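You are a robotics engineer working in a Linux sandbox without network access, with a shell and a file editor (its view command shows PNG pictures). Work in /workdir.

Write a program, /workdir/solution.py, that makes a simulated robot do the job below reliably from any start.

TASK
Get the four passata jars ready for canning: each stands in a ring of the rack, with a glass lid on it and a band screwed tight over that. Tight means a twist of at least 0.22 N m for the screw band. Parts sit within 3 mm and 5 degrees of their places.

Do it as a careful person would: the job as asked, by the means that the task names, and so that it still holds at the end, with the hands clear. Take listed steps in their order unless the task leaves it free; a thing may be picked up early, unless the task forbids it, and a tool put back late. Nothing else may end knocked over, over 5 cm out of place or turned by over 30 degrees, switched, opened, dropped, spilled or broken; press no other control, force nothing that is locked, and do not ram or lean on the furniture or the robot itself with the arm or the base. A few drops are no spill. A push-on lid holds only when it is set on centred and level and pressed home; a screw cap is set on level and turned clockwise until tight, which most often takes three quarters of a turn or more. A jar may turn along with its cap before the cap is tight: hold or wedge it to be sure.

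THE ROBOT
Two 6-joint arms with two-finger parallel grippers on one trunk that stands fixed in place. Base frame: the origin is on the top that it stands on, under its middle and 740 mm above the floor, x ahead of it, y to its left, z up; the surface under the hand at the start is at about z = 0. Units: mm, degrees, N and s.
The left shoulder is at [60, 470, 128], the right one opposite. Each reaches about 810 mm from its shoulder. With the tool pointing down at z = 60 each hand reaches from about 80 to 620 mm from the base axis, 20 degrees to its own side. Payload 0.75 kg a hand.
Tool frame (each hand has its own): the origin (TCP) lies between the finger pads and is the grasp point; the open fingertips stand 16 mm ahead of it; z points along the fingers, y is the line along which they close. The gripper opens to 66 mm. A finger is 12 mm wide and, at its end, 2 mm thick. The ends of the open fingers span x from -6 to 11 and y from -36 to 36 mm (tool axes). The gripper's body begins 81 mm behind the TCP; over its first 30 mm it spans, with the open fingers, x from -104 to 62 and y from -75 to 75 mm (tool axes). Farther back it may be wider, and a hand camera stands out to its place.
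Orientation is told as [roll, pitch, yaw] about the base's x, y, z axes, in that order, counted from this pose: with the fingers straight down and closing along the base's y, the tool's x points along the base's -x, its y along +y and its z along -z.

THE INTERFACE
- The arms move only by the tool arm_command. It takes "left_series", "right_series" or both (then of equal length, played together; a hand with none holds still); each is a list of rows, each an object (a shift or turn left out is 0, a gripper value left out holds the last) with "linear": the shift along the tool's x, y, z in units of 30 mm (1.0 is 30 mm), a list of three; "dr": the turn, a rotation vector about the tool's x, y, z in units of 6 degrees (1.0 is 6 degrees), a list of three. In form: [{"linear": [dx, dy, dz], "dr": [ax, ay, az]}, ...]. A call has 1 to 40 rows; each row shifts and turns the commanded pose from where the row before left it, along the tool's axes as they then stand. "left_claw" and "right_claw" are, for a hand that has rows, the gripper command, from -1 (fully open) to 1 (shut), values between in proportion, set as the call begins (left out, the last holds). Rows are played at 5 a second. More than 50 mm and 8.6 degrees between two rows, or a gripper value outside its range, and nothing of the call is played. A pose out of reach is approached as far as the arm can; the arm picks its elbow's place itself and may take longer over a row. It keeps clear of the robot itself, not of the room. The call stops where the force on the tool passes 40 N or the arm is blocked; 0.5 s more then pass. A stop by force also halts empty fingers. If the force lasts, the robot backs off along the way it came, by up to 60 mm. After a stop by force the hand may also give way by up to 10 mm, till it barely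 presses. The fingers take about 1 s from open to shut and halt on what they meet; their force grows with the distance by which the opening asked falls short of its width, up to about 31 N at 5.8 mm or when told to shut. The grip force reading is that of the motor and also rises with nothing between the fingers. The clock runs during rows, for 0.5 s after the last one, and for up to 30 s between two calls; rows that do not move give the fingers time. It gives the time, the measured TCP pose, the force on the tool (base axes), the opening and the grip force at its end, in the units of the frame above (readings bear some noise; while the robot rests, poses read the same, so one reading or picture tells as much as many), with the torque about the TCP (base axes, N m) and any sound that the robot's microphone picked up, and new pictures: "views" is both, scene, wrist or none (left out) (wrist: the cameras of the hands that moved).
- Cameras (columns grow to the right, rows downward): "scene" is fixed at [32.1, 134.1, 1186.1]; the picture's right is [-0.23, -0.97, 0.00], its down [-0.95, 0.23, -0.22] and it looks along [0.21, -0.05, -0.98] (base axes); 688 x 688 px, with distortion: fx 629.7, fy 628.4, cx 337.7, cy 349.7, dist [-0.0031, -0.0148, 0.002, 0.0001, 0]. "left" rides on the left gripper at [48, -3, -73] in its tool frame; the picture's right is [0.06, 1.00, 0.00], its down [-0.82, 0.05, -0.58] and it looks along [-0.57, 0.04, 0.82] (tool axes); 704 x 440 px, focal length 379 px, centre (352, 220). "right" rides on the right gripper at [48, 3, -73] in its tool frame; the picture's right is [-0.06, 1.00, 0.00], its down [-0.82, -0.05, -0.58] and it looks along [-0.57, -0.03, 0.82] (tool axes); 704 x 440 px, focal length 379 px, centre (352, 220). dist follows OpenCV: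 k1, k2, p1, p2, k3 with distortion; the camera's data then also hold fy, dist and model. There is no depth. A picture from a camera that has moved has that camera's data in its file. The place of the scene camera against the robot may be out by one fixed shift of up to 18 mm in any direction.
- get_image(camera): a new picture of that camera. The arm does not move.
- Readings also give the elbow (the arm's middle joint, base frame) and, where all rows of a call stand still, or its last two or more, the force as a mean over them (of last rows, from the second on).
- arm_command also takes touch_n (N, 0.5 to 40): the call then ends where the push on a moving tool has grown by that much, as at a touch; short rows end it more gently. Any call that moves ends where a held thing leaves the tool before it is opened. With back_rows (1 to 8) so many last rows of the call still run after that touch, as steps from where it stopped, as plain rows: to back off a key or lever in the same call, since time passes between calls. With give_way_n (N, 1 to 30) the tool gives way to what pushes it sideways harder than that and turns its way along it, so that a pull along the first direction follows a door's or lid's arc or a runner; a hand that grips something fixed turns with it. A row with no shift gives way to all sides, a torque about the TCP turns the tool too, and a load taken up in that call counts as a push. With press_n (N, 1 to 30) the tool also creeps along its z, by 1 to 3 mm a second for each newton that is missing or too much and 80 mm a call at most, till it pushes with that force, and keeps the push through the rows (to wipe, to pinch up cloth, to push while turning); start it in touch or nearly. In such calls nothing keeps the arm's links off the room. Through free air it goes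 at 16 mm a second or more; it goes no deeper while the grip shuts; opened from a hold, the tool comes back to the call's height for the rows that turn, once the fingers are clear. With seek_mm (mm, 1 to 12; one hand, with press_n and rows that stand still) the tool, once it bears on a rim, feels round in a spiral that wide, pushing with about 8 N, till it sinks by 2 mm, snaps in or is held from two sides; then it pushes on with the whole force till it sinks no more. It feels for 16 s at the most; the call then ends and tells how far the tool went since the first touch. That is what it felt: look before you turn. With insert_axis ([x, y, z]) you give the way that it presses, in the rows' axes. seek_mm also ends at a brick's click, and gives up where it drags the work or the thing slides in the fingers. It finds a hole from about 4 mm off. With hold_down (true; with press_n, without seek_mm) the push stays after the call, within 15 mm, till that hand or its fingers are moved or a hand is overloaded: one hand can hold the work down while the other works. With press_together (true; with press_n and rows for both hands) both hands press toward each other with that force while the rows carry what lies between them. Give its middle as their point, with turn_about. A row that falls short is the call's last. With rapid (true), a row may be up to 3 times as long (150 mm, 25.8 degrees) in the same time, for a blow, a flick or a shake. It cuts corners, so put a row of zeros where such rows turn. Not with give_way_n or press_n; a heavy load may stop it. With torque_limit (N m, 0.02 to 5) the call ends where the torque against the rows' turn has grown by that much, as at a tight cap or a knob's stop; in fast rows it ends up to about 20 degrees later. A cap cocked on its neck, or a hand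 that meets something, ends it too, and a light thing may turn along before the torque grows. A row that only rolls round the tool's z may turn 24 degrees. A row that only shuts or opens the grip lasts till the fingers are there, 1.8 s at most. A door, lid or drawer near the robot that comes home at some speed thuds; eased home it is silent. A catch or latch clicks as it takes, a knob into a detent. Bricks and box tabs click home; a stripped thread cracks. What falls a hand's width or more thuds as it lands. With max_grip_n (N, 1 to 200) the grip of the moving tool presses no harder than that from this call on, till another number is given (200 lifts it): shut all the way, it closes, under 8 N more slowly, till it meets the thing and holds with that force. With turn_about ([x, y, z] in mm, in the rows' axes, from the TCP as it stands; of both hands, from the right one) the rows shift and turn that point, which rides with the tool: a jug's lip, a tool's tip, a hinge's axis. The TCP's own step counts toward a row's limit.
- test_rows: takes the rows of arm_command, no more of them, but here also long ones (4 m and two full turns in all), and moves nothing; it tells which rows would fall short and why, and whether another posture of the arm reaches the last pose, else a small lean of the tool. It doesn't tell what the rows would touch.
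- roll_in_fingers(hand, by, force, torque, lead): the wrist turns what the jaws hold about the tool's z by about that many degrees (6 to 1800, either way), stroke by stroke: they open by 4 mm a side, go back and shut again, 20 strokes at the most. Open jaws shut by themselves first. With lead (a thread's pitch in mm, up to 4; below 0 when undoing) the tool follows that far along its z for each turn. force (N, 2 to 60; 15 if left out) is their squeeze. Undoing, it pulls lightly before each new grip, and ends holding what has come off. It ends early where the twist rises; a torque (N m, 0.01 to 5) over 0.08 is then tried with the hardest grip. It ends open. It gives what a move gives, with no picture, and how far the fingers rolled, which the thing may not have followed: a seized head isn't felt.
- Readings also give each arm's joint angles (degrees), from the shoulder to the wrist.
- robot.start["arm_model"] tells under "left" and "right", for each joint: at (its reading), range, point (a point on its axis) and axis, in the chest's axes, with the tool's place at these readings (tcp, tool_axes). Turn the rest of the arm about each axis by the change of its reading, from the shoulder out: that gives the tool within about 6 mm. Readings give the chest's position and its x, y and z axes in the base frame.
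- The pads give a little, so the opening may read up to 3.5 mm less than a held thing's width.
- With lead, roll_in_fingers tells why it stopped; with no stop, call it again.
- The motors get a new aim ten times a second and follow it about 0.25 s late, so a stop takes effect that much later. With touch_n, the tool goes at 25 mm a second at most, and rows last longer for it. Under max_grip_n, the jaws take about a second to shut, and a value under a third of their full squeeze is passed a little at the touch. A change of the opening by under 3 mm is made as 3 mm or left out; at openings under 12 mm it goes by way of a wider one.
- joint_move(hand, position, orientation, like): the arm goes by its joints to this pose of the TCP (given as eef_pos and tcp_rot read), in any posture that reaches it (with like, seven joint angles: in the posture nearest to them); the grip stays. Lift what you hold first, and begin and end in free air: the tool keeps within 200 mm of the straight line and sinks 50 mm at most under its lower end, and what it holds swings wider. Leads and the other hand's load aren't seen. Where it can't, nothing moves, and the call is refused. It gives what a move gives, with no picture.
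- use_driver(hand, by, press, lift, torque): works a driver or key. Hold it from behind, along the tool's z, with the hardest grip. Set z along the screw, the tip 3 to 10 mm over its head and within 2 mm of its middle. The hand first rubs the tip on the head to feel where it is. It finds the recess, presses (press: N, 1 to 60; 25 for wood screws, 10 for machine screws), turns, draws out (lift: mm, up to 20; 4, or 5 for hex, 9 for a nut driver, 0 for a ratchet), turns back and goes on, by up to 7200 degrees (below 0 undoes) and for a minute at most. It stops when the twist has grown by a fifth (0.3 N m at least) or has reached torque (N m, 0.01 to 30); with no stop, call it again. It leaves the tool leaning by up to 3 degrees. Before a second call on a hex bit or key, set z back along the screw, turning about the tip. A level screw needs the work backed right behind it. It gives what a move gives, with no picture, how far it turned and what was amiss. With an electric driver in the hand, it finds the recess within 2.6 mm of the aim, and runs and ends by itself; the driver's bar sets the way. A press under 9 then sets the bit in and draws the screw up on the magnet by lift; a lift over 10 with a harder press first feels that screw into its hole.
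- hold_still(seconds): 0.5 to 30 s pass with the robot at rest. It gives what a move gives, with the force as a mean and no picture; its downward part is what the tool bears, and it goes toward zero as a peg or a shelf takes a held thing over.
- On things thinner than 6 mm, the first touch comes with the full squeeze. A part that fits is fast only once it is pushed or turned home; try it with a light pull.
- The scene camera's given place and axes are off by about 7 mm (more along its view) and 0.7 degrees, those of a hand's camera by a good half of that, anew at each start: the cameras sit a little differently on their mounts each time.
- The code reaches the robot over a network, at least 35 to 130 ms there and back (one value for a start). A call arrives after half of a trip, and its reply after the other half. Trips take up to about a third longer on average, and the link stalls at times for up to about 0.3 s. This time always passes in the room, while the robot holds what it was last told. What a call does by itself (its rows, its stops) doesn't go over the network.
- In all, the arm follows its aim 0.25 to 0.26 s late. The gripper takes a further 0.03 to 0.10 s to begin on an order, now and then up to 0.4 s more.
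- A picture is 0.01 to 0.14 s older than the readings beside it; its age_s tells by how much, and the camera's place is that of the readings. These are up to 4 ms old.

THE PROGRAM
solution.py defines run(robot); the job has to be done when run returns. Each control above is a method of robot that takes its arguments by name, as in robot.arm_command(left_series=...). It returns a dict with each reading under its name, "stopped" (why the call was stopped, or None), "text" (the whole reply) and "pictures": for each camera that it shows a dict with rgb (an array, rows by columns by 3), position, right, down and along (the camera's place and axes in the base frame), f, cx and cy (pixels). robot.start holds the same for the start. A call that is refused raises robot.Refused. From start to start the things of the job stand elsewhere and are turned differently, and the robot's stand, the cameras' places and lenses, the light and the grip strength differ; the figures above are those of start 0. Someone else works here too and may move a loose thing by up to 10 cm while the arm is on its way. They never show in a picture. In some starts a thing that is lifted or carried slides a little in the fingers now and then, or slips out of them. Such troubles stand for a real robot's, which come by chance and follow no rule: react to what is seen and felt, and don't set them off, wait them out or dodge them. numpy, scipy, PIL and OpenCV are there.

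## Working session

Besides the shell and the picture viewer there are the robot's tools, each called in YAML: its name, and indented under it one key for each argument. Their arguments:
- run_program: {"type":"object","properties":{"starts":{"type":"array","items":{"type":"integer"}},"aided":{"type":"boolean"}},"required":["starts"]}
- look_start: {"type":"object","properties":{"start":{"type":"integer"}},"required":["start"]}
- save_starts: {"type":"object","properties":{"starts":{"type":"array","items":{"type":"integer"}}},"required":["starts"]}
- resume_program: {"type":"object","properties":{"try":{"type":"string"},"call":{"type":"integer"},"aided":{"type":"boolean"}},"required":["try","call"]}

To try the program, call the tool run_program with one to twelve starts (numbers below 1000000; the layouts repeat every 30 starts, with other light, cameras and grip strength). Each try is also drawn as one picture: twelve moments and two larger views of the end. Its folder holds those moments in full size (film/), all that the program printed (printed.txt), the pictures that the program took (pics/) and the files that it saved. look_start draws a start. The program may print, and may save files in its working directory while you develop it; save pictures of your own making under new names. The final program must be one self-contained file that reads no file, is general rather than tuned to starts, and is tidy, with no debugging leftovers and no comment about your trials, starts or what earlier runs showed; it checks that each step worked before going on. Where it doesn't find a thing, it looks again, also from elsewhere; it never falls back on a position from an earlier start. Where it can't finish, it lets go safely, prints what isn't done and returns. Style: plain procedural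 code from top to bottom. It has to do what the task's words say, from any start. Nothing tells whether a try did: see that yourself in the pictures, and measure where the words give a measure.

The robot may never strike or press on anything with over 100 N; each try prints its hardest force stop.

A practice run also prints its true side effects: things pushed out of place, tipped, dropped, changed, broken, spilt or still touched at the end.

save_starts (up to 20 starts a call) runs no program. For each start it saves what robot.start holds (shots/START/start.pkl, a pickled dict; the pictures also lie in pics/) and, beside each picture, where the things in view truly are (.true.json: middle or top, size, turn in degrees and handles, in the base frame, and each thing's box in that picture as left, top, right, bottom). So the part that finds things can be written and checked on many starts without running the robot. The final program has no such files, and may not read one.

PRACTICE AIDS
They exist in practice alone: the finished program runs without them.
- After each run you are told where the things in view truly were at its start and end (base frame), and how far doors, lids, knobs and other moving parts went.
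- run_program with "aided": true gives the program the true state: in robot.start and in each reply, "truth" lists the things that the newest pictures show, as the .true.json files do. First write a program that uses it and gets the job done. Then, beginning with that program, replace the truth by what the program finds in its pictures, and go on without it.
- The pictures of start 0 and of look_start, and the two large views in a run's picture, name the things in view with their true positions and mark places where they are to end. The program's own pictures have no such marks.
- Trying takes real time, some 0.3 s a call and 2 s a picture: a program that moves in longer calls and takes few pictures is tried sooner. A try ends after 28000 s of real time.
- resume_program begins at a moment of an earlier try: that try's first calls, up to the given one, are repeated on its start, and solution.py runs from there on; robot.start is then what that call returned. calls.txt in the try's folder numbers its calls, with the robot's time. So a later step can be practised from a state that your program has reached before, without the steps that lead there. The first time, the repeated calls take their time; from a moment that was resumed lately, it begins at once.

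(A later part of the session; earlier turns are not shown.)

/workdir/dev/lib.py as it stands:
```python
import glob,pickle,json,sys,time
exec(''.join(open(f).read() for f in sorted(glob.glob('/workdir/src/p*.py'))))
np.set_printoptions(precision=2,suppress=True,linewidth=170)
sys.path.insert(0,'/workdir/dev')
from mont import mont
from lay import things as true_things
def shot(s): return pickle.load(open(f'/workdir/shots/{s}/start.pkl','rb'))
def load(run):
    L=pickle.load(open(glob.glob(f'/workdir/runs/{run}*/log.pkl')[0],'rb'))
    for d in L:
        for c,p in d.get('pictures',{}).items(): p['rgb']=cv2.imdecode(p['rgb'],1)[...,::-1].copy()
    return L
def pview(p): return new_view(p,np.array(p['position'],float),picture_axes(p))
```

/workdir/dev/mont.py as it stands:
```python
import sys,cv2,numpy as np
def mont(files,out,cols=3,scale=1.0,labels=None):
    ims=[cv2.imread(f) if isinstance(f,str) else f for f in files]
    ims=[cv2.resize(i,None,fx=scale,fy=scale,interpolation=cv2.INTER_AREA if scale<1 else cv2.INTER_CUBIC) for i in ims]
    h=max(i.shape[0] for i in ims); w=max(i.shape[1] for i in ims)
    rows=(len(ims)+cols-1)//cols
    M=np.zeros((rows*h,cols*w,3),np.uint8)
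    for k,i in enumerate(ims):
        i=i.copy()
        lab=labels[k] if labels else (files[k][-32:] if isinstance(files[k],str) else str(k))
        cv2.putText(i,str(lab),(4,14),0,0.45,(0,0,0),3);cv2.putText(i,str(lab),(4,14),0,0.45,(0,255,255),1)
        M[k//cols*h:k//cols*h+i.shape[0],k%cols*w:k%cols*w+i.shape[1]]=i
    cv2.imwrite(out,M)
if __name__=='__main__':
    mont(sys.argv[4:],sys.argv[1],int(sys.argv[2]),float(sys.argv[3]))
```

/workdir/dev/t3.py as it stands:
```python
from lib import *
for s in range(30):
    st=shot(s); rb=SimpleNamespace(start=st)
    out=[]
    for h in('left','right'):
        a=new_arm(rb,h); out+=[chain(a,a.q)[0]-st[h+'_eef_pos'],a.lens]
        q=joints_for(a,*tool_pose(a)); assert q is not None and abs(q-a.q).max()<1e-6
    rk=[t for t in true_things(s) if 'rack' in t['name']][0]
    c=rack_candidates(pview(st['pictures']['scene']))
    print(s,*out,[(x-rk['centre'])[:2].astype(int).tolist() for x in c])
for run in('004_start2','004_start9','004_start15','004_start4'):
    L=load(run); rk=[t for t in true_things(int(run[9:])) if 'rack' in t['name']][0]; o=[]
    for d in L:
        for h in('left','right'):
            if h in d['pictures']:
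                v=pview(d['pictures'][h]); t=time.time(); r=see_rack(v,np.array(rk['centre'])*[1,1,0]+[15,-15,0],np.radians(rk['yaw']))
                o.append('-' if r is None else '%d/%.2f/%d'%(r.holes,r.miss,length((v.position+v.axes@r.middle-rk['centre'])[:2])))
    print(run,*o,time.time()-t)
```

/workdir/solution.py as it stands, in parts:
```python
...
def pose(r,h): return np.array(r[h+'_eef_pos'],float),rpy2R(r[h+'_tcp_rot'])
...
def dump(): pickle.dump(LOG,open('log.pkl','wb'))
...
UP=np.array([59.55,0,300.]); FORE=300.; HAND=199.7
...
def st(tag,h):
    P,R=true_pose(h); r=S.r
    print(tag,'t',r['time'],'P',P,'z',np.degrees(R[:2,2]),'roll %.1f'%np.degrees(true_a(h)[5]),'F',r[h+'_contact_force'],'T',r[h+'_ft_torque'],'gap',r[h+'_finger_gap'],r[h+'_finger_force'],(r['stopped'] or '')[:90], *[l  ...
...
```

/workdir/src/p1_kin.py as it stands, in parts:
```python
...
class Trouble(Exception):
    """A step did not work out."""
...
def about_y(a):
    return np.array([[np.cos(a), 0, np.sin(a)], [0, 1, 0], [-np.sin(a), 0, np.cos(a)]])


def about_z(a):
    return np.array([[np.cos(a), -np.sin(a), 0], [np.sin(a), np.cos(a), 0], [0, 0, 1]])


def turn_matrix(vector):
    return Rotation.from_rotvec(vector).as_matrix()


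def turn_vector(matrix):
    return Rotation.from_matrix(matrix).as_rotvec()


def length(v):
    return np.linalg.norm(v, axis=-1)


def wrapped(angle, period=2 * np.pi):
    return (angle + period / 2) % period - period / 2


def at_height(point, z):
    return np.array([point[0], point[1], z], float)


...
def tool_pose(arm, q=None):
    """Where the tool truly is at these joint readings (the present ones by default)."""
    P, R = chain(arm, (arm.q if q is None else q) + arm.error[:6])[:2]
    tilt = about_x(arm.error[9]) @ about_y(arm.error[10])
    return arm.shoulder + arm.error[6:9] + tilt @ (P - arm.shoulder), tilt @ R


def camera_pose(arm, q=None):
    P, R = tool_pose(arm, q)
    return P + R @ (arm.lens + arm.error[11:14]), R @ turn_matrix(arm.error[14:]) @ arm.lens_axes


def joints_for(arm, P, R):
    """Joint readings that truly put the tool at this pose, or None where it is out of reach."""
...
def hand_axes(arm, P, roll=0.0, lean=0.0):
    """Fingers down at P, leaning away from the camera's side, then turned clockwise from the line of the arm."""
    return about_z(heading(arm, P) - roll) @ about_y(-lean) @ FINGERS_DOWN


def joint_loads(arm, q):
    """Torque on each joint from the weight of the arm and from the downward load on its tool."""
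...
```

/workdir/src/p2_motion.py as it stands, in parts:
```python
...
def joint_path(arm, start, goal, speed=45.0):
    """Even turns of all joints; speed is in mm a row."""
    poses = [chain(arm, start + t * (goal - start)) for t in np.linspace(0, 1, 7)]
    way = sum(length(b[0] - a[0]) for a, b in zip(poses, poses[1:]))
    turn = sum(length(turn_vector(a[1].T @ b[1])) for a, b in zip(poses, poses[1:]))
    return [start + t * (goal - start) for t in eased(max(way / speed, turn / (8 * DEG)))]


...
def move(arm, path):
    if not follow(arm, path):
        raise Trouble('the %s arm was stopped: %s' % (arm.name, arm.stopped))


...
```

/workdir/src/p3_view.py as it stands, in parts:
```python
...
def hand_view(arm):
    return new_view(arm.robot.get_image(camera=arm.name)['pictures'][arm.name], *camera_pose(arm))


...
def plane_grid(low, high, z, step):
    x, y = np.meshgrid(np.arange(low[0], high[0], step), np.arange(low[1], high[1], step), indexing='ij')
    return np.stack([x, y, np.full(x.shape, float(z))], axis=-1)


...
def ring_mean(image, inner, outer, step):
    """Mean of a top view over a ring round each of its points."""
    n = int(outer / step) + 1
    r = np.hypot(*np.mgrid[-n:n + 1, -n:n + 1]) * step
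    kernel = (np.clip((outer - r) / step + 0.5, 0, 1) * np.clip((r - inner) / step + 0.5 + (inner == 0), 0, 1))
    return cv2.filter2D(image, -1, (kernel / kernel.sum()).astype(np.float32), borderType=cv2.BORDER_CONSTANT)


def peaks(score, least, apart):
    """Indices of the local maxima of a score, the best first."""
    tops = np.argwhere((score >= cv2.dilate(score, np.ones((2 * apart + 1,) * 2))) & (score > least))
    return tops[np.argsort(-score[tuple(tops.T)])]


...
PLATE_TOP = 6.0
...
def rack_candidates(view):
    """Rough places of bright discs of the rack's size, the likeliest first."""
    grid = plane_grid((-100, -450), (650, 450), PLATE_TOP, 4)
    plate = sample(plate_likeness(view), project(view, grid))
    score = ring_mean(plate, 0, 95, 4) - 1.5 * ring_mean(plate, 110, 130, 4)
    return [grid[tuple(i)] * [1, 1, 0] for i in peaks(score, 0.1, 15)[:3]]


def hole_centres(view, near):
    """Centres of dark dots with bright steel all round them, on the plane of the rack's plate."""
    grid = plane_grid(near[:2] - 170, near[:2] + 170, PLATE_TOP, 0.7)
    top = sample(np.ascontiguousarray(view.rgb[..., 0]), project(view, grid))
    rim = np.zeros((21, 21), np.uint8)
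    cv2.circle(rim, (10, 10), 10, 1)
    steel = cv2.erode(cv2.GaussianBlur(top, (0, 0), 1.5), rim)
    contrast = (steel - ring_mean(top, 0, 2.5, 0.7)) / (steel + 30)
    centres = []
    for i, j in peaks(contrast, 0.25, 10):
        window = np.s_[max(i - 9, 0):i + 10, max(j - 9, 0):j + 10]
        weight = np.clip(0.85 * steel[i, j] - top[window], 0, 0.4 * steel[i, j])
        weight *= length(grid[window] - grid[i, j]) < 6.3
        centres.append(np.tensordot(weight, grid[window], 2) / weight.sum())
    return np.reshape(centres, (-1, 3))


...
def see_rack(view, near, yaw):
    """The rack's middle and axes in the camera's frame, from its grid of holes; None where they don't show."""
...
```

View /workdir/view/a.png

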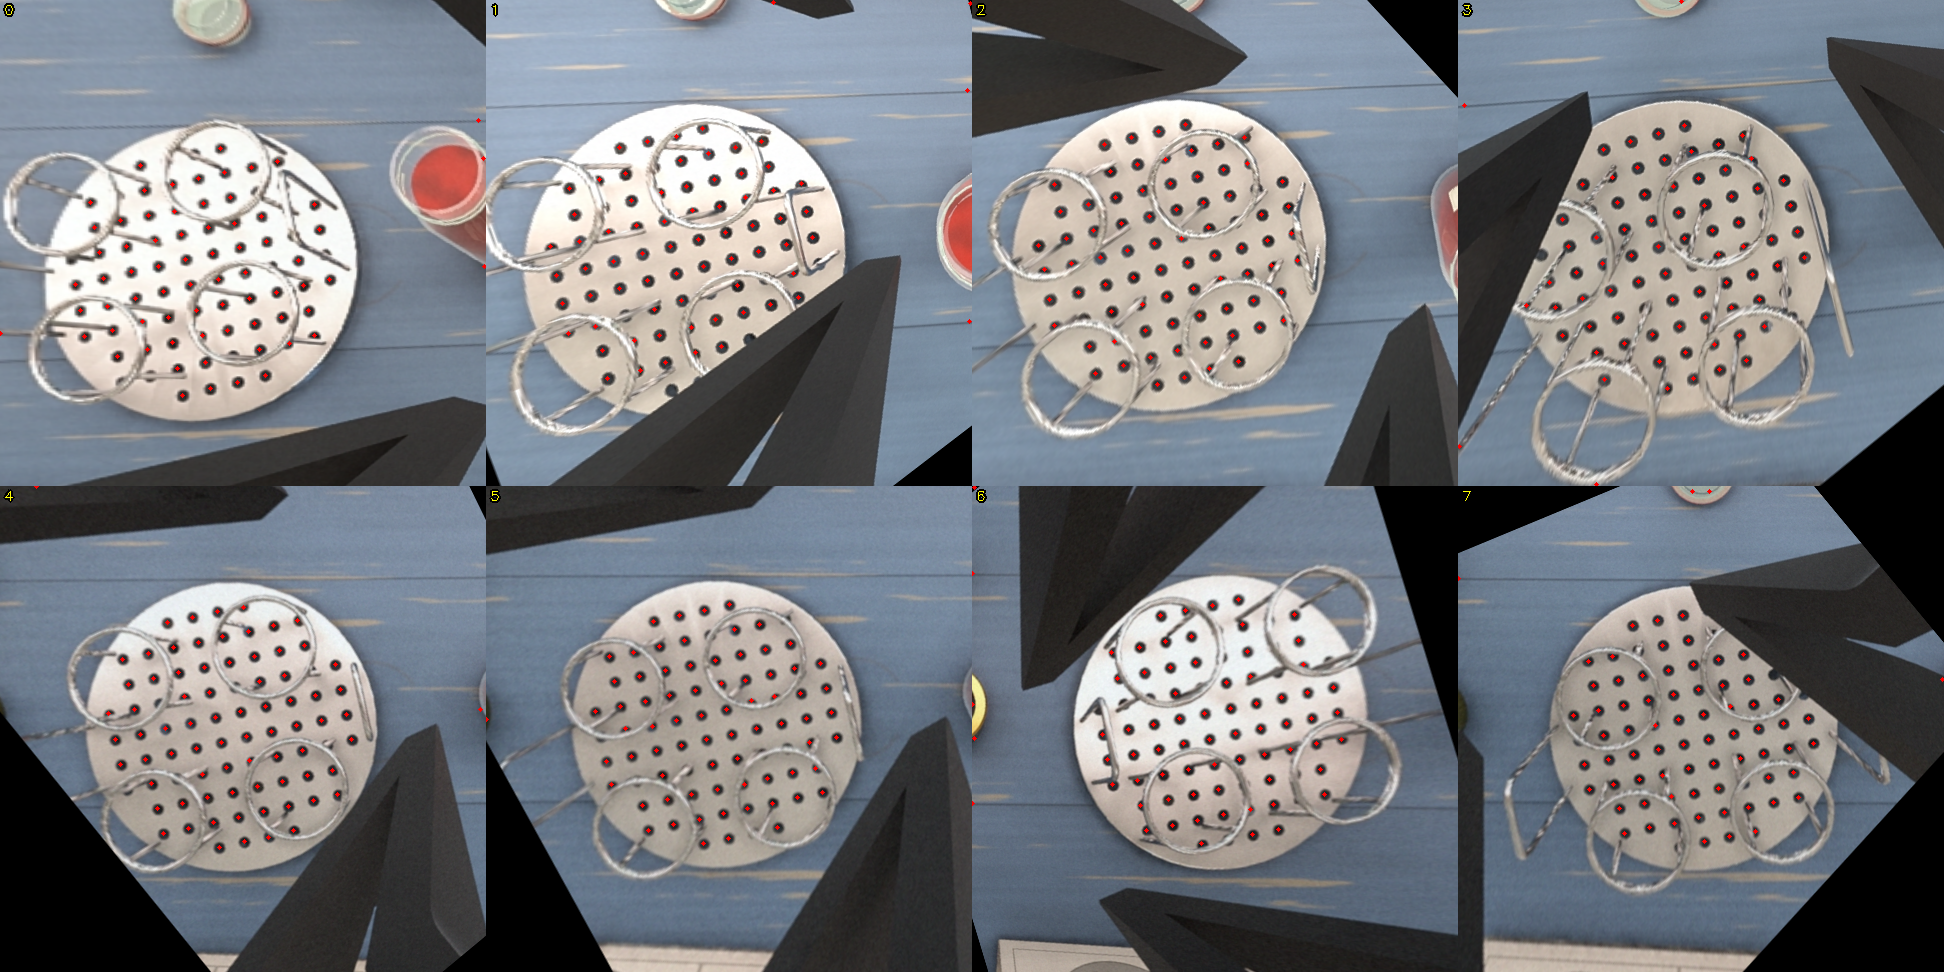

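```bash
cd /workdir/dev; python3 - <<'E'
import re
f='/workdir/src/p3_view.py'; s=open(f).read()
s=s.replace("""    steel = cv2.erode(cv2.GaussianBlur(top, (0, 0), 1.5), rim)
    contrast = (steel - ring_mean(top, 0, 2.5, 0.7)) / (steel + 30)""","""    smooth = cv2.GaussianBlur(top, (0, 0), 2.0)
    steel = cv2.erode(smooth, rim)
    contrast = (steel - smooth) / (steel + 30)""")
s=s.replace("""        centres.append(np.tensordot(weight, grid[window], 2) / weight.sum())""","""        if weight.any():
            centres.append(np.tensordot(weight, grid[window], 2) / weight.sum())""")
s=s.replace("plane_grid((-100, -450), (650, 450), PLATE_TOP, 4)","plane_grid((-100, -450), (650, 450), PLATE_TOP, 4)")
s=s.replace("""    return [grid[tuple(i)] * [1, 1, 0] for i in peaks(score, 0.1, 15)[:3]]""","""    return [grid[tuple(i)] * [1, 1, 0] for i in peaks(score * (grid[..., 0] < 480), 0.1, 15)[:3]]""")
open(f,'w').write(s)
E
python3 t3.py | cut -c1-900 | sed 's/\[ *[-0-9. ]*\] //g'
```

```text
0 [[3, -5], [-409, 227], [-421, -289]]
1 [[-28, 6], [144, 210], [-96, 270]]
2 [[23, 15], [-385, 439], [-61, 399]]
3 [[-5, -21], [-233, -5], [-405, 223]]
4 [[18, -9], [-354, -9], [114, 331]]
5 [[-20, 3], [-356, 415], [148, -341]]
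6 [[-3, 14], [-59, 370], [-151, 266]]
7 [[5, 25], [-155, 233], [-31, 245]]
8 [[0, 5], [-8, -395], [-364, 325]]
9 [[0, -2], [176, 202], [-284, -6]]
10 [[-17, -21], [23, 211], [-413, -253]]
11 [[-7, -15], [-367, 217], [-239, 33]]
12 [[-6, -21], [98, 187], [-322, -317]]
13 [[-9, -33], [-97, 207], [-401, 203]]
14 [[-10, -18], [-78, 214], [46, 210]]
15 [[10, -5], [122, 231], [-254, 347]]
16 [[-1, -8], [-141, 200], [-25, 376]]
17 [[-3, 1], [-3, 229], [-367, 337]]
18 [[0, -1], [-392, 303], [-88, 211]]
19 [[-4, -13], [-32, 291], [-236, 39]]
20 [[28, 4], [-68, 224], [120, -420]]
21 [[-24, 0], [-128, 324], [-352, -216]]
22 [[0, -11], [0, 221], [-152, 317]]
23 [[-3, 5], [97, 241], [-35, 245]]
24 [[11, -17], [-409, -189], [115, 295]]
25 [[23, -18], [-129, 306], [91, 318]]
26 [[47, 315], [-389, 287], [-401, -429]]
27 [[11, -6], [-61, 254], [-357, 54]]
28 [[1, -2], [21, -506], [-391, 166]]
29 [[0, 14], [-12, 254], [-336, -266]]
004_start2 38/0.04/24 43/0.06/3 45/0.07/27 49/0.06/16 46/0.06/13 44/0.06/23 50/0.05/16 41/0.08/22 39/0.05/17 48/0.08/19 50/0.05/13 44/0.07/23 42/0.05/20 41/0.08/23 50/0.06/23 42/0.07/17 48/0.06/21 40/0.07/19 45/0.07/12 43/0.06/23 44/0.05/13 47/0.06/21 43/0.06/20 45/0.09/22 52/0.06/1 43/0.05/5 59/0.06/9 51/0.05/3 56/0.09/10 46/0.07/4 50/0.06/3 46/0.08/8 56/0.06/10 47/0.08/1 48/0.05/1 52/0.06/4 48/0.07/2 42/0.07/9 42/0.05/4 45/0.07/8 37/0.05/9 58/0.06/7 52/0.07/7 49/0.07/4 51/0.07/5 34/0.05/3 0.05463385581970215
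004_start9 - - 51/0.10/6 50/0.07/11 37/0.06/8 38/0.08/12 44/0.09/8 42/0.09/5 43/0.06/12 42/0.07/4 50/0.06/6 52/0.04/9 52/0.06/2 45/0.06/9 46/0.07/3 44/0.09/11 51/0.04/6 45/0.05/10 45/0.06/12 48/0.05/11 45/0.05/12 42/0.04/1 42/0.06/5 41/0.05/7 - 52/0.06/11 45/0.06/14 48/0.05/13 55/0.06/2 40/0.08/25 - - 52/0.06/13 45/0.06/16 50/0.06/14 49/0.08/5 52/0.05/12 52/0.06/23 49/0.06/15 54/0.06/4 45/0.07/14 51/0.05/3 42/0.07/19 45/0.04/14 41/0.05/23 37/0.07/25 0.05011248588562012
004_start15 - - 50/0.09/12 45/0.05/7 50/0.09/19 53/0.04/12 49/0.08/14 43/0.05/8 52/0.06/10 51/0.05/9 53/0.05/10 45/0.06/2 45/0.05/13 48/0.05/7 48/0.05/8 52/0.04/14 47/0.05/10 50/0.09/15 46/0.06/10 49/0.09/11 51/0.08/11 - 48/0.07/18 55/0.05/13 51/0.06/24 46/0.08/24 49/0.07/27 49/0.08/28 51/0.06/19 - 51/0.08/27 - 49/0.05/23 45/0.05/20 45/0.07/26 41/0.06/22 54/0.06/23 - 48/0.06/16 47/0.05/24 39/0.05/19 46/0.05/19 51/0.07/24 52/0.06/25 54/0.06/26 47/0.06/19 0.052634477615356445
004_start4 15/0.05/11 - 49/0.05/10 46/0.07/12 53/0.05/10 44/0.06/12 55/0.05/8 47/0.05/12 48/0.08/9 50/0.06/12 47/0.07/12 44/0.09/12 46/0.05/10 45/0.05/7 44/0.06/9 41/0.07/13 40/0.09/9 52/0.06/7 40/0.07/12 53/0.05/11 45/0.07/6 54/0.05/11 54/0.05/9 46/0.05/13 46/0.05/17 42/0.06/15 51/0.06/11 35/0.04/14 46/0.06/14 52/0.06/17 - 54/0.06/17 42/0.05/15 43/0.08/17 53/0.06/23 20/0.05/13 40/0.06/23 55/0.06/18 44/0.06/17 45/0.09/29 44/0.06/25 42/0.06/14 37/0.06/14 43/0.09/12 46/0.05/25 48/0.05/10 0.050916433334350586
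```

```bash
cd /workdir/dev; cat > t5.py <<'E'
from lib import *
for s in range(30):
    T=true_things(s); g=lambda k:[t for t in T if k in t['name']]
    lf=g('leaflet')[0]; pot=g('pot'); rk=g('rack')[0]
    R=about_z(np.radians(lf['yaw']))[:2,:2]
    def dl(p):
        l=R.T@(np.array(p[:2])-lf['centre'][:2]); return np.hypot(max(abs(l[0])-210,0),max(abs(l[1])-96.5,0))
    parts=g('jar')+g('lid')+g('band')
    a=min(parts,key=lambda t:dl(t['centre']))
    o='%2d leaf %s %d nearest %s %s %d rack %d'%(s,lf['centre'][:2],lf['yaw'],a['name'][-4:],a['centre'][:2],dl(a['centre']),dl(rk['centre']))
    if pot:
        dp=lambda t:length(np.array(t['centre'][:2])-pot[0]['centre'][:2])-130
        a=min(parts,key=dp); o+=' | pot %s nearest %s %d'%(pot[0]['centre'][:2],a['name'][-4:],dp(a))
    a=min(parts,key=lambda t:length(np.array(t['centre'][:2]))); o+=' | pole %s %s'%(a['name'][-4:],a['centre'][:2])
    print(o.replace('.0',''))
E
python3 t5.py; cd ..; python3 dev/mont.py view/a.png 3 0.95 shots/{1,8,20,25,9,15}/pics/000_scene.png
```

```text
 0 leaf [597, 88] -92 nearest band [391, -145] 105 rack 140 | pot [595, 585] nearest  jar 136 | pole band [118, 75]
 1 leaf [598, 98] -86 nearest  jar [430, 296] 57 rack 167 | pole  lid [144, 127]
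 2 leaf [615, -37] -93 nearest band [346, -279] 165 rack 162 | pole  jar [111, 44]
 3 leaf [593, 90] -88 nearest  lid [409, -96] 93 rack 125 | pole  lid [66, -96]
 4 leaf [608, 36] -95 nearest band [382, -166] 111 rack 208 | pole  lid [114, -143]
 5 leaf [542, -46] -88 nearest  jar [399, 217] 68 rack 126 | pole  lid [21, -166]
 6 leaf [600, 22] -93 nearest  lid [452, -265] 91 rack 147 | pole band [116, -157]
 7 leaf [596, -30] -93 nearest  lid [386, -281] 112 rack 209 | pole  lid [112, -39]
 8 leaf [604, 133] -92 nearest  jar [431, 280] 81 rack 171 | pole  lid [155, 105]Traceback (most recent call last):
  File "/workdir/dev/t5.py", line 4, in <module>
    lf=g('leaflet')[0]; pot=g('pot'); rk=g('rack')[0]
       ~~~~~~~~~~~~^^^
IndexError: list index out of range
```

View /workdir/view/a.png

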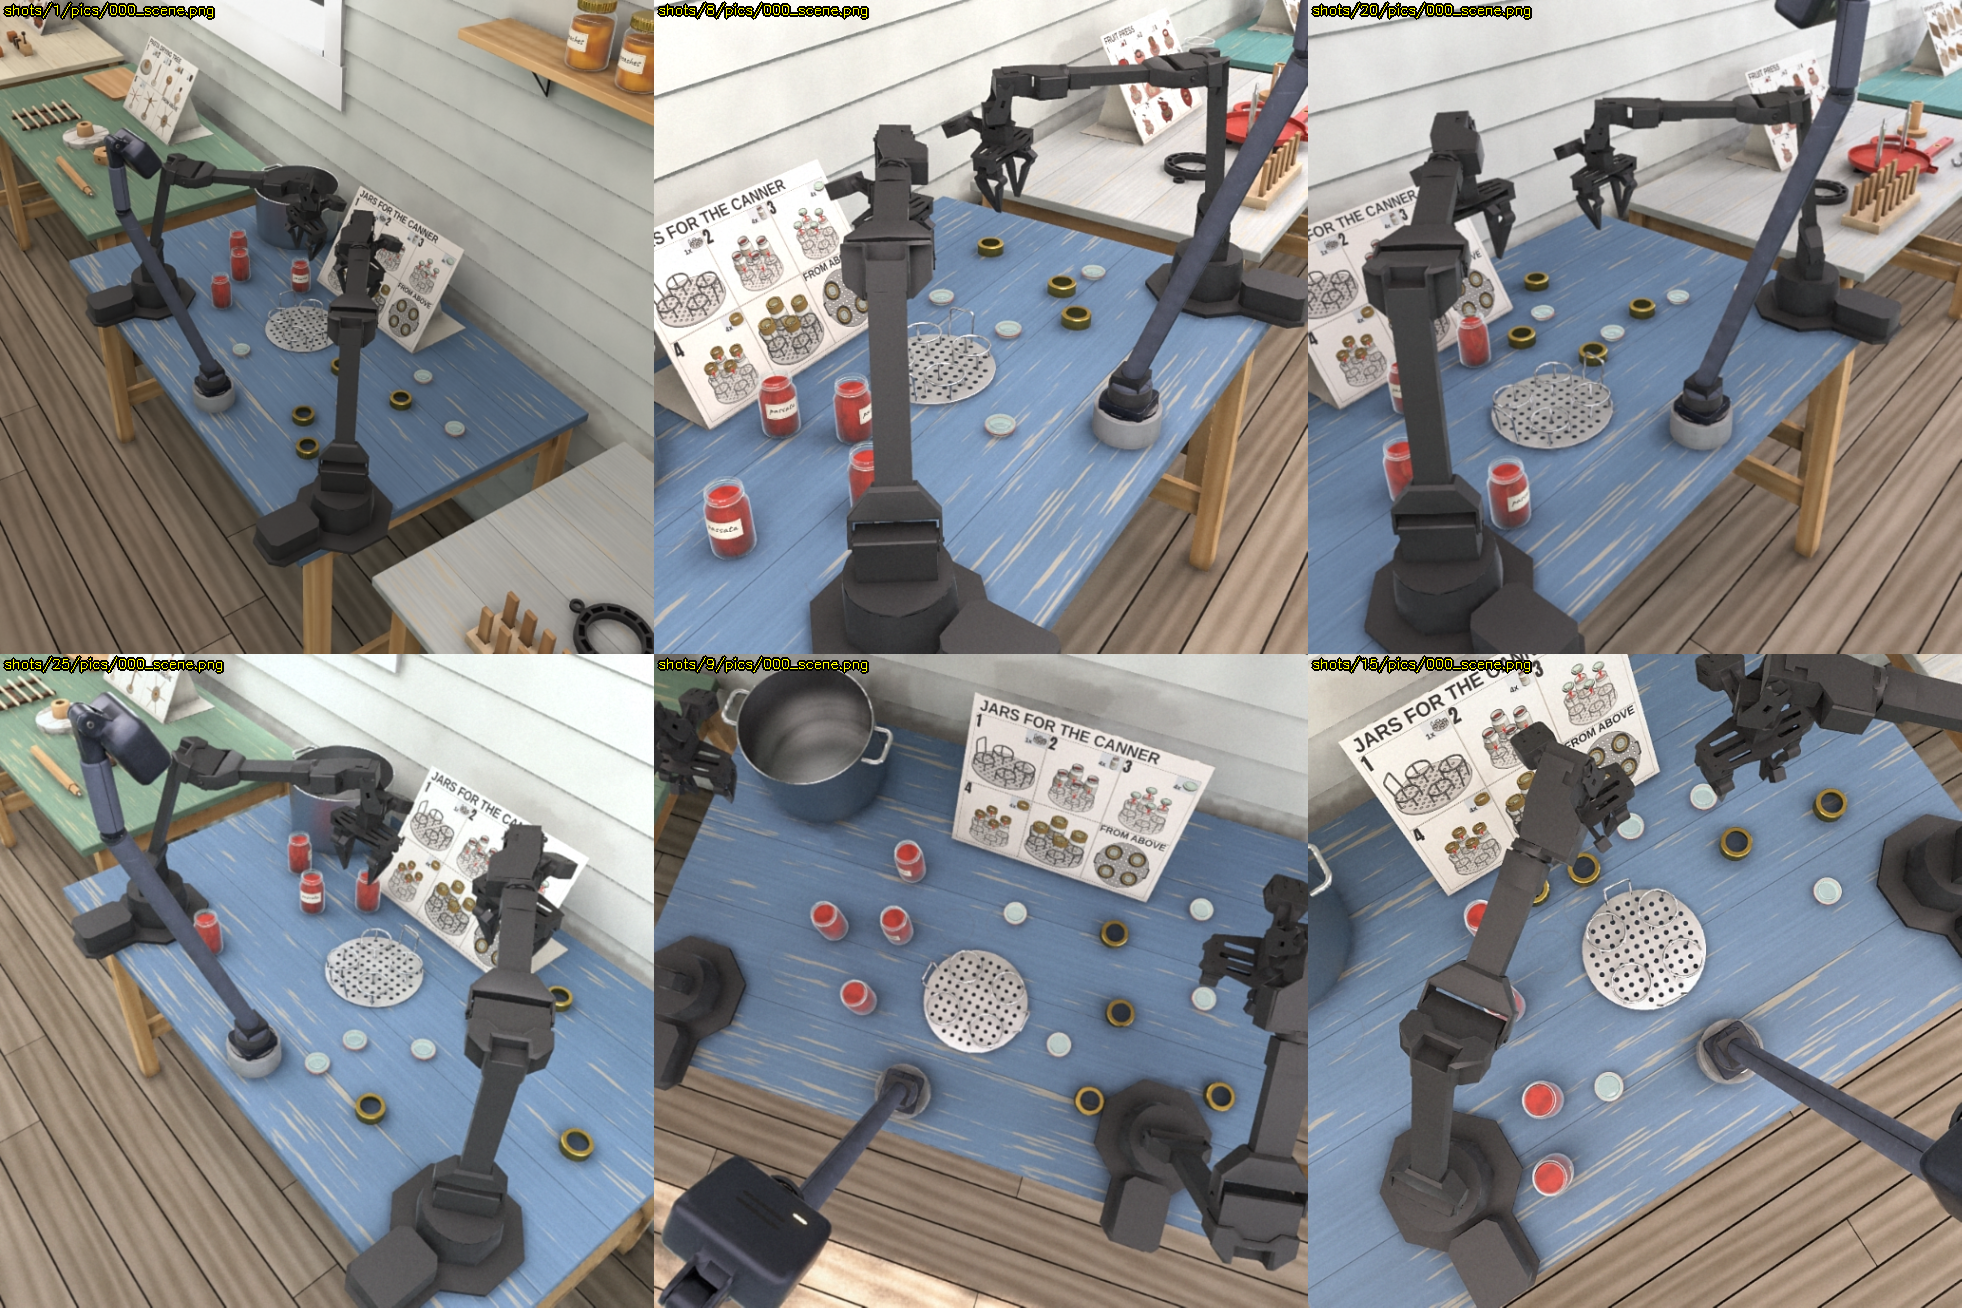

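```bash
cd /workdir/dev; sed -i "s/    lf=g('leaflet')\[0\];/    if not g('leaflet'): print(s,[t['name'] for t in T if not any(k in t['name'] for k in('jar','lid','band'))]); continue\n    lf=g('leaflet')[0];/" t5.py; python3 t5.py | tail -21
```

```text
9 ['canning rack', 'canner pot']
10 leaf [616, 50] -93 nearest  lid [449, -148] 59 rack 173 | pole  jar [98, 149]
11 leaf [586, 176] -93 nearest  lid [429, -59] 58 rack 152 | pole  jar [88, 112]
12 leaf [616, -31] -87 nearest band [427, -196] 100 rack 255 | pole band [142, -90]
13 leaf [607, 131] -87 nearest  jar [429, 335] 70 rack 139 | pole  lid [171, -60]
14 leaf [588, 77] -83 nearest  jar [410, 346] 91 rack 152 | pot [595, 585] nearest  jar 73 | pole  lid [154, 33]
15 leaf [561, 43] -89 nearest  lid [407, -70] 59 rack 250 | pole  lid [54, 189]
16 leaf [602, -22] -93 nearest band [502, -300] 72 rack 166 | pot [595, 435] nearest  jar 123 | pole  lid [152, 33]
17 ['canning rack', 'canner pot']
18 leaf [613, 13] -91 nearest  lid [485, -266] 76 rack 152 | pole band [147, -108]
19 leaf [617, 94] -91 nearest band [498, -213] 100 rack 132 | pole  lid [142, 63]
20 leaf [611, 132] -88 nearest  lid [456, -101] 68 rack 290 | pole band [275, -48]
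21 leaf [597, 47] -94 nearest band [418, -136] 69 rack 162 | pole  jar [131, -6]
22 ['canning rack', 'canner pot']
23 leaf [592, 121] -87 nearest  jar [413, 326] 71 rack 214 | pole  lid [69, -120]
24 leaf [605, 144] -95 nearest band [420, -167] 130 rack 151 | pole  lid [139, 51]
25 leaf [599, 35] -90 nearest  jar [448, 203] 54 rack 181 | pole  lid [79, -90]
26 leaf [601, 31] -94 nearest band [415, -175] 75 rack 145 | pole band [152, -102]
27 leaf [613, 57] -93 nearest  lid [418, -104] 89 rack 184 | pole  jar [28, 121]
28 leaf [601, 117] -87 nearest  jar [425, 327] 68 rack 135 | pole band [139, 33]
29 leaf [609, 59] -92 nearest  lid [448, -79] 59 rack 230 | pole band [127, -37]
```

```bash
cd /workdir/src; cat > p5_space.py <<'E'


# ---------------------------------------------------------------- keeping clear

def hand_outline(opening):
    """Points on the hull of a hand in its tool frame: fingers, slide, camera, motor and wrist."""
    g = opening / 2
    corners = [((-4, 8), (g + 3,), (16,)), ((-11, 11), (g + 11,), (0,)), ((-18, 18), (g + 20,), (-20,)),
               ((-27, 27), (g + 28,), (-45,)), ((-22, 22), (40, 78), (-75, -102)), ((61,), (10,), (-75, -95)),
               ((-116, -80), (24,), (-97, -138)), ((-42, 25), (25,), (-100, -145)), ((-30, 30), (30,), (-190, -230))]
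    return np.array([(x, side * y, z) for xs, ys, zs in corners for x in xs for y in ys for z in zs
                     for side in (-1, 1)], float)


def hand_points(arm, P, R):
    """The hull of the hand, and of what it holds, at a pose."""
    points = hand_outline(arm.opening)
    if arm.held is not None:
        points = np.vstack([points, arm.held.outline])
    return P + points @ R.T


def clearance(points, columns):
    """Least distance of points from upright cylinders, given as rows of x, y, radius and height."""
    aside = length(points[:, None, :2] - columns[:, :2]) - columns[:, 2]
    above = points[:, 2:] - columns[:, 3]
    return (np.hypot(np.maximum(aside, 0), np.maximum(above, 0)) + np.minimum(np.maximum(aside, above), 0)).min()


def slope_columns(foot_points):
    """Cylinders that cover the leaflet, which leans back from its foot."""
    return [(x + back, y, 22, min(2.3 * back + 20, 270)) for x, y in foot_points for back in (22, 50, 80, 115, 155)]


def obstacles(table, but=()):
    """What the hands keep off: the robot's mast and bases, the leaflet, the pot, the rack and the parts."""
    columns = [(0, 0, 54, 45), (0, 0, 36, 110), (-25, 0, 32, 250), (-70, 0, 45, 900)]
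    for y in (-470, 470):
        columns += [(60, y, 104, 12), (60, y, 58, 150)]
    if not table.surveyed:
        return np.array(columns + [(0, 0, 2000, 150)] + slope_columns((440, y) for y in range(-280, 420, 40)))
    columns += table.backdrop
    columns += [(*part.place[:2], SIZES[part.kind].radius, part.place[2]) for part in table.parts if part not in but]
    columns += [(*table.rack[:2], RACK_RADIUS + 5, 63)]
    return np.array(columns, float)


def path_clearance(arm, path, columns):
    return min(clearance(hand_points(arm, *tool_pose(arm, q)), columns) for q in path)


def raised(arm, q, z):
    """The same pose of the tool at least this high, drawn in towards the shoulder as far as the reach asks."""
    P, R = tool_pose(arm, q)
    if P[2] >= z:
        return q
    for draw in np.arange(0, 0.5, 0.03):
        high = joints_for(arm, at_height(P + draw * (arm.shoulder - P), z), R)
        if high is not None:
            return high
    return q


def travel(arm, goal, columns, margin=25.0):
    """Goes to joint positions by the lowest way that keeps clear."""
    enough = min(margin, path_clearance(arm, [arm.q, goal], columns) - 2)
    ways = []
    for z in (0, 100, 160, 220, 280, 340):
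        corners = [arm.q, raised(arm, arm.q, z), raised(arm, goal, z), goal]
        path = [q for a, b in zip(corners, corners[1:]) if a is not b for q in joint_path(arm, a, b)]
        ways.append((path_clearance(arm, path, columns), path))
        if ways[-1][0] >= enough:
            break
    move(arm, max(ways, key=lambda way: way[0])[1])


def pose_beside(arm, bearing, reach, z, lean=0.0):
    """Joint positions with the tool at a bearing from the shoulder; bearings count towards the other arm."""
    P = at_height(arm.shoulder + about_z(arm.sign * bearing)[:, 0] * reach, z)
    return joints_for(arm, P, hand_axes(arm, P, 0, lean))


def park(arm, table):
    travel(arm, pose_beside(arm, -15 * DEG, 230, 260), obstacles(table))


# ---------------------------------------------------------------- calibration

def rack_poses(arm, table):
    """Joint positions from which the hand's camera looks at the rack, all round it and in all turns."""
    columns = obstacles(table)
    sight = np.array([-np.sin(22 * DEG), 0, np.cos(22 * DEG)])
    poses = []
    for bearing in np.arange(0, 360, 30) * DEG:
        for slant, distance in ((8, 290), (24, 310), (38, 350), (48, 420)):
            ray = about_z(bearing) @ about_y(slant * DEG) @ -UP
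            level = Rotation.align_vectors([ray], [FINGERS_DOWN @ sight])[0].as_matrix() @ FINGERS_DOWN
            for spin in np.arange(0, 360, 40) * DEG:
                R = turn_matrix(ray * spin) @ level
                P = table.rack - ray * distance - R @ arm.lens
                q = joints_for(arm, P, R)
                if q is not None and abs(q[3]) < 45 * DEG and q[4] > 20 * DEG and q[2] > 35 * DEG \
                        and clearance(hand_points(arm, P, R), columns) > 25:
                    poses.append(q)
    return poses


def sighting_miss(arm, q, seen, rack, yaw):
    """How far a sighting of the rack differs from what the arm's model gives, in units of its accuracy."""
    position, axes = camera_pose(arm, q)
    turn = turn_vector(axes @ seen.axes @ about_z(-yaw))
    return np.r_[(position + axes @ seen.middle - rack) / 0.3, np.r_[turn[:2], wrapped(turn[2], np.pi / 2)] / (0.08 * DEG)]


def fit_arms(arms, table, sightings):
    """Fits the errors of both arms and the place of the rack to the sightings. Returns each one's miss."""
    def misses(values):
        for arm, error in zip(arms, values[3:].reshape(len(arms), -1)):
            arm.error = error * ERROR_SPREAD
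        table.rack, table.yaw = at_height(values, 0), values[2] * DEG
        return np.concatenate([sighting_miss(*s, table.rack, table.yaw) for s in sightings] + [values[3:]])

    start = np.concatenate([table.rack[:2], [table.yaw / DEG]] + [arm.error / ERROR_SPREAD for arm in arms])
    fit = least_squares(misses, start, max_nfev=12)
    return length(misses(fit.x)[:6 * len(sightings)].reshape(-1, 6))


def find_rack(arms, table):
    """Looks over the table until the rack's holes are seen."""
    for bearing in (55, 35, 75):
        for arm in arms:
            travel(arm, pose_beside(arm, bearing * DEG, 330, 280), obstacles(table))
            view = hand_view(arm)
            for near in rack_candidates(view):
                seen = see_rack(view, near, 0.0)
                if seen is not None:
                    axes = view.axes @ seen.axes
                    table.rack = at_height(view.position + view.axes @ seen.middle, 0)
                    table.yaw = np.arctan2(axes[1, 0], axes[0, 0])
                    return arm
            park(arm, table)
    raise Trouble('the rack was not found')


def sight_rack(arm, table, count=7):
    """Sightings of the rack from poses that differ as much as they can."""
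    poses, visited, sightings = rack_poses(arm, table), [arm.q], []
    weight = np.array([3, 2, 2, 2, 2, 0.6])
    while poses and len(sightings) < count and len(visited) < count + 5:
        goal = poses.pop(int(np.argmax([min(length((q - v) * weight) for v in visited) for q in poses])))
        travel(arm, goal, obstacles(table))
        visited.append(goal)
        seen = see_rack(hand_view(arm), table.rack, table.yaw)
        if seen is not None:
            sightings.append((arm, arm.q, seen))
    park(arm, table)
    return sightings


def calibrate(arms, table):
    """Finds how each arm and its camera differ from their readings, and where the rack stands."""
    for _ in range(3):
        first = find_rack(arms, table)
        sightings = [s for arm in sorted(arms, key=lambda a: a is not first) for s in sight_rack(arm, table)]
        while all(sum(s[0] is arm for s in sightings) >= 5 for arm in arms):
            misses = fit_arms(arms, table, sightings)
            if misses.max() < 6:
                return
            del sightings[int(np.argmax(misses))]
        for arm in arms:
            arm.error = np.zeros(len(ERROR_SPREAD))
    raise Trouble('the arms could not be calibrated on the rack')
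E
cat > p4_parts.py <<'E'


# ---------------------------------------------------------------- the parts

SIZES = {'jar': SimpleNamespace(radius=28.0, height=95.0),
         'lid': SimpleNamespace(radius=23.0, height=16.0),
         'band': SimpleNamespace(radius=26.5, height=21.0)}
E
cd ..; cat > dev/harness.py <<'E'


# ================= dev harness
import pickle, time, traceback, sys
np.set_printoptions(precision=2,suppress=True,linewidth=170)
LOG=[]; ARMS=[]; DEV=SimpleNamespace(tag='',truth=[],time=0,last=None,n=0)
def note(**kw): LOG[-1].update(kw)
class Spy:
    def __init__(s,robot): s._r=robot; s.start=robot.start; s.Refused=robot.Refused; s._keep('start',{},robot.start)
    def _keep(s,name,kw,r):
        d={k:v for k,v in r.items() if k!='pictures'}
        d['pictures']={c:{a:(cv2.imencode('.png',b[...,::-1])[1] if a=='rgb' else b) for a,b in p.items()} for c,p in (r.get('pictures') or {}).items()}
        f=sys._getframe(2); st=[]
        while f and len(st)<9: st.append(f.f_code.co_name); f=f.f_back
        d.update(call=name,n=DEV.n,kw={k:v for k,v in kw.items() if 'series' not in k},hand=kw.get('hand') or kw.get('camera') or ('left' if 'left_series' in kw else 'right'),tag=DEV.tag,stack=st,
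                 arms={a.name:dict(q=a.q.copy(),error=a.error.copy(),lens=a.lens,lens_axes=a.lens_axes,bias=a.bias.copy(),load=a.load,held=a.held and a.held.kind,opening=a.opening) for a in ARMS})
        LOG.append(d); DEV.n+=1
        if r.get('truth'): DEV.truth=r['truth']
        if 'time' in r: DEV.time=r['time']
        if name!='get_image': DEV.last=r
        if r.get('stopped'): print('  STOP t',DEV.time,'call',DEV.n-1,st[:6],r['stopped'][:160])
        snd=[l for l in r.get('text','').split('\n') if 'sound' in l.lower() or 'microphone' in l.lower()]
        if snd: print('  SOUND t',DEV.time,snd)
    def __getattr__(s,name):
        def call(**kw):
            r=getattr(s._r,name)(**kw); s._keep(name,kw,r); return r
        return call
_new_arm=new_arm
def new_arm(robot,name):
    a=_new_arm(robot,name); ARMS.append(a); return a
_follow=follow
def follow(arm,path,**o):
    q0=arm.q.copy(); ok=_follow(arm,path,**o)
    prev=np.array([q0]+list(path)); d=np.diff(prev,axis=0); lead=np.zeros(6)
    for x in d: lead=np.where(abs(x)>1e-4,np.clip(x/5e-4,-1,1),lead)
    note(goal=path[-1],q=arm.q.copy(),lead=lead,dq=path[-1]-q0,tau=joint_loads(arm,path[-1])); return ok
def guarded(fn):
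    def run(robot):
        try: fn(Spy(robot))
        except BaseException: traceback.print_exc(file=sys.stdout)
        finally: pickle.dump(LOG,open('log.pkl','wb'))
    return run
def truth_near(p,r=45,kinds=('jar','lid','band')):
    return [t for t in DEV.truth if any(k in t['name'] for k in kinds) and length(np.array(t['centre'][:2])-p[:2])<r]
def tstr(T): return ' | '.join('%s %s y%d t%d %s'%(t['name'].split()[-1],[int(v) for v in t['centre']],t['yaw'],t['tilt'],[int(v) for v in t['foot_top_z']]) for t in T)
E
cat > dev/build.sh <<'E'
#!/bin/bash
# build.sh            -> clean solution;  build.sh dev < tail -> with harness and tail
cd /workdir; cat src/p*.py > solution.py
if [ "$1" = dev ]; then cat dev/harness.py - >> solution.py; fi
python3 -m py_compile solution.py
E
chmod +x dev/build.sh; dev/build.sh dev <<'E'
_fit=fit_arms
def fit_arms(arms,table,s):
    m=_fit(arms,table,s); print('fit',m,[x[2].holes for x in s]); return m
@guarded
def run(robot):
    arms=[new_arm(robot,n) for n in('left','right')]
    table=SimpleNamespace(surveyed=False,parts=[],backdrop=[],rack=None,yaw=0.)
    for a in arms: park(a,table)
    DEV.tag='cal'; calibrate(arms,table)
    rk=[t for t in DEV.truth if 'rack' in t['name']]
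    print('t',DEV.time,'rack',table.rack,table.yaw/DEG,tstr(rk))
    for a in arms: print(a.error[:6]/DEG,a.error[6:9],a.error[9:11]/DEG,a.error[11:14],a.error[14:]/DEG)
    DEV.tag='survey'
    for a in arms:
        for b in (-80,-40,0,35,70,105):
            travel(a,pose_beside(a,b*DEG,300,320,-18*DEG),obstacles(table)); hand_view(a)
        park(a,table)
    print('t',DEV.time)
E
```

```text
(no output)
```

run_program:
  starts: [14,9]
  aided: true

```text
start 14: the program ran to its end; ended at 141 s after 41 calls; force stops 0; side effects: none; picture: runs/013_start14/film.png
truly, at the start (base frame, mm): canning rack middle [326.0, 168.0, 31.0], turned 10.0 degrees; passata jar middle [202.0, 353.0, 48.0], turned -40.0 degrees; glass lid middle [154.0, 33.0, 8.0], turned 93.0 degrees; passata jar middle [294.0, 372.0, 48.0], turned -92.0 degrees; glass lid middle [282.0, -81.0, 8.0], turned -19.0 degrees; passata jar middle [410.0, 346.0, 48.0], turned -33.0 degrees; glass lid middle [12.0, -183.0, 8.0], turned -169.0 degrees; passata jar middle [392.0, 569.0, 48.0], turned -150.0 degrees; glass lid middle [317.0, -368.0, 8.0], turned -103.0 degrees; screw band middle [397.0, -33.0, 11.0], turned -1.0 degrees; screw band middle [270.0, -170.0, 11.0], turned -135.0 degrees; screw band middle [399.0, -295.0, 11.0], turned -109.0 degrees; screw band middle [438.0, -200.0, 11.0], turned 63.0 degrees; canner load leaflet middle [588.0, 77.0, 133.0], turned -83.0 degrees; canner pot middle [595.0, 585.0, 80.0], turned -90.0 degrees
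truly, at the end (base frame, mm): canning rack middle [326.0, 168.0, 31.0], turned 10.0 degrees; passata jar middle [202.0, 353.0, 48.0], turned -40.0 degrees; glass lid middle [154.0, 33.0, 8.0], turned 93.0 degrees; passata jar middle [294.0, 372.0, 48.0], turned -92.0 degrees; glass lid middle [282.0, -81.0, 8.0], turned -19.0 degrees; passata jar middle [410.0, 346.0, 48.0], turned -33.0 degrees; glass lid middle [12.0, -183.0, 8.0], turned -169.0 degrees; passata jar middle [392.0, 569.0, 48.0], turned -150.0 degrees; glass lid middle [317.0, -368.0, 8.0], turned -103.0 degrees; screw band middle [397.0, -33.0, 11.0], turned -1.0 degrees; screw band middle [270.0, -170.0, 11.0], turned -135.0 degrees; screw band middle [399.0, -295.0, 11.0], turned -109.0 degrees; screw band middle [438.0, -200.0, 11.0], turned 63.0 degrees; canner pot middle [595.0, 585.0, 80.0], turned -90.0 degrees
fit [0.87 2.66 0.97 1.63 1.06 1.93 1.23 3.03 3.02 2.91 2.71 1.95 2.75 5.21] [50, 46, 48, 53, 48, 48, 45, 53, 46, 54, 42, 46, 42, 47]
t 140.5 rack [325.86 167.44   0.  ] 9.987004623845152 rack [326, 168, 31] y10 t0 [0, 63]
[-0.57 -0.11  0.3   0.65 -2.29 -0.2 ] [-4.63  0.95  1.23] [-0.12  0.04] [-1.16  2.3   2.75] [-0.36 -0.05 -0.03]
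[-0.62 -0.29 -0.39  0.98  2.8   1.24] [ 4.63 -0.95 -0.77] [0.04 0.43] [-0.77 -4.64  2.03] [-0.38  0.09  0.09]
Traceback (most recent call last):
  File "solution.py", line 635, in run
    try: fn(Spy(robot))
         ~~^^^^^^^^^^^^
  File "solution.py", line 657, in run
    travel(a,pose_beside(a,b*DEG,300,320,-18*DEG),obstacles(table)); hand_view(a)
    ~~~~~~^^^^^^^^^^^^^^^^^^^^^^^^^^^^^^^^^^^^^^^^^^^^^^^^^^^^^^^^^
  File "solution.py", line 494, in travel
    path = [q for a, b in zip(corners, corners[1:]) if a is not b for q in joint_path(arm, a, b)]
                                                                           ~~~~~~~~~~^^^^^^^^^^^
  File "solution.py", line 224, in joint_path
    poses = [chain(arm, start + t * (goal - start)) for t in np.linspace(0, 1, 7)]
                                     ~~~~~^~~~~~~
TypeError: unsupported operand type(s) for -: 'NoneType' and 'float'

start 9: the program ran to its end; ended at 136 s after 42 calls; force stops 0; side effects: none; picture: runs/013_start9/film.png
truly, at the start (base frame, mm): canning rack middle [208.0, -76.0, 31.0], turned 80.0 degrees; passata jar middle [141.0, 136.0, 48.0], turned 118.0 degrees; glass lid middle [403.0, -98.0, 8.0], turned 36.0 degrees; passata jar middle [267.0, 242.0, 48.0], turned 146.0 degrees; glass lid middle [347.0, -499.0, 8.0], turned -170.0 degrees; passata jar middle [298.0, 114.0, 48.0], turned -111.0 degrees; glass lid middle [175.0, -254.0, 8.0], turned -87.0 degrees; passata jar middle [431.0, 132.0, 48.0], turned -118.0 degrees; glass lid middle [523.0, -452.0, 8.0], turned 76.0 degrees; screw band middle [420.0, -298.0, 11.0], turned -159.0 degrees; screw band middle [172.0, -569.0, 11.0], turned -167.0 degrees; screw band middle [269.0, -350.0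, 11.0], turned -6.0 degrees; screw band middle [90.0, -337.0, 11.0], turned -43.0 degrees; canner pot middle [595.0, 385.0, 80.0], turned -90.0 degrees
truly, at the end (base frame, mm): canning rack middle [208.0, -76.0, 31.0], turned 80.0 degrees; passata jar middle [141.0, 136.0, 48.0], turned 118.0 degrees; glass lid middle [403.0, -98.0, 8.0], turned 36.0 degrees; passata jar middle [267.0, 242.0, 48.0], turned 146.0 degrees; glass lid middle [347.0, -499.0, 8.0], turned -170.0 degrees; passata jar middle [298.0, 114.0, 48.0], turned -111.0 degrees; glass lid middle [175.0, -254.0, 8.0], turned -87.0 degrees; passata jar middle [431.0, 132.0, 48.0], turned -118.0 degrees; glass lid middle [523.0, -452.0, 8.0], turned 76.0 degrees; screw band middle [420.0, -298.0, 11.0], turned -159.0 degrees; screw band middle [172.0, -569.0, 11.0], turned -167.0 degrees; screw band middle [269.0, -350.0, 11.0], turned -6.0 degrees; screw band middle [90.0, -337.0, 11.0], turned -43.0 degrees; canner pot middle [595.0, 385.0, 80.0], turned -90.0 degrees
fit [0.66 0.85 0.47 0.55 0.65 0.76 1.02 1.68 1.47 2.61 2.27 3.38 2.03 1.12] [46, 51, 51, 57, 38, 39, 52, 46, 51, 57, 54, 43, 48, 40]
t 136.2 rack [207.09 -74.47   0.  ] -9.799087518526864 rack [208, -76, 31] y80 t0 [0, 63]
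[ 0.7   0.26 -0.05 -1.95  0.53 -1.17] [-0.45  2.66 -0.4 ] [-0.23 -0.22] [-6.89  3.76  8.19] [-0.15  0.06 -0.07]
[-0.82  0.13  0.02  3.39  0.01 -2.36] [ 0.45 -2.66  1.11] [ 0.21 -0.17] [-7.01  0.26  2.69] [ 0.24 -0.14 -0.1 ]
Traceback (most recent call last):
  File "solution.py", line 635, in run
    try: fn(Spy(robot))
         ~~^^^^^^^^^^^^
  File "solution.py", line 657, in run
    travel(a,pose_beside(a,b*DEG,300,320,-18*DEG),obstacles(table)); hand_view(a)
    ~~~~~~^^^^^^^^^^^^^^^^^^^^^^^^^^^^^^^^^^^^^^^^^^^^^^^^^^^^^^^^^
  File "solution.py", line 494, in travel
    path = [q for a, b in zip(corners, corners[1:]) if a is not b for q in joint_path(arm, a, b)]
                                                                           ~~~~~~~~~~^^^^^^^^^^^
  File "solution.py", line 224, in joint_path
    poses = [chain(arm, start + t * (goal - start)) for t in np.linspace(0, 1, 7)]
                                     ~~~~~^~~~~~~
TypeError: unsupported operand type(s) for -: 'NoneType' and 'float'
```

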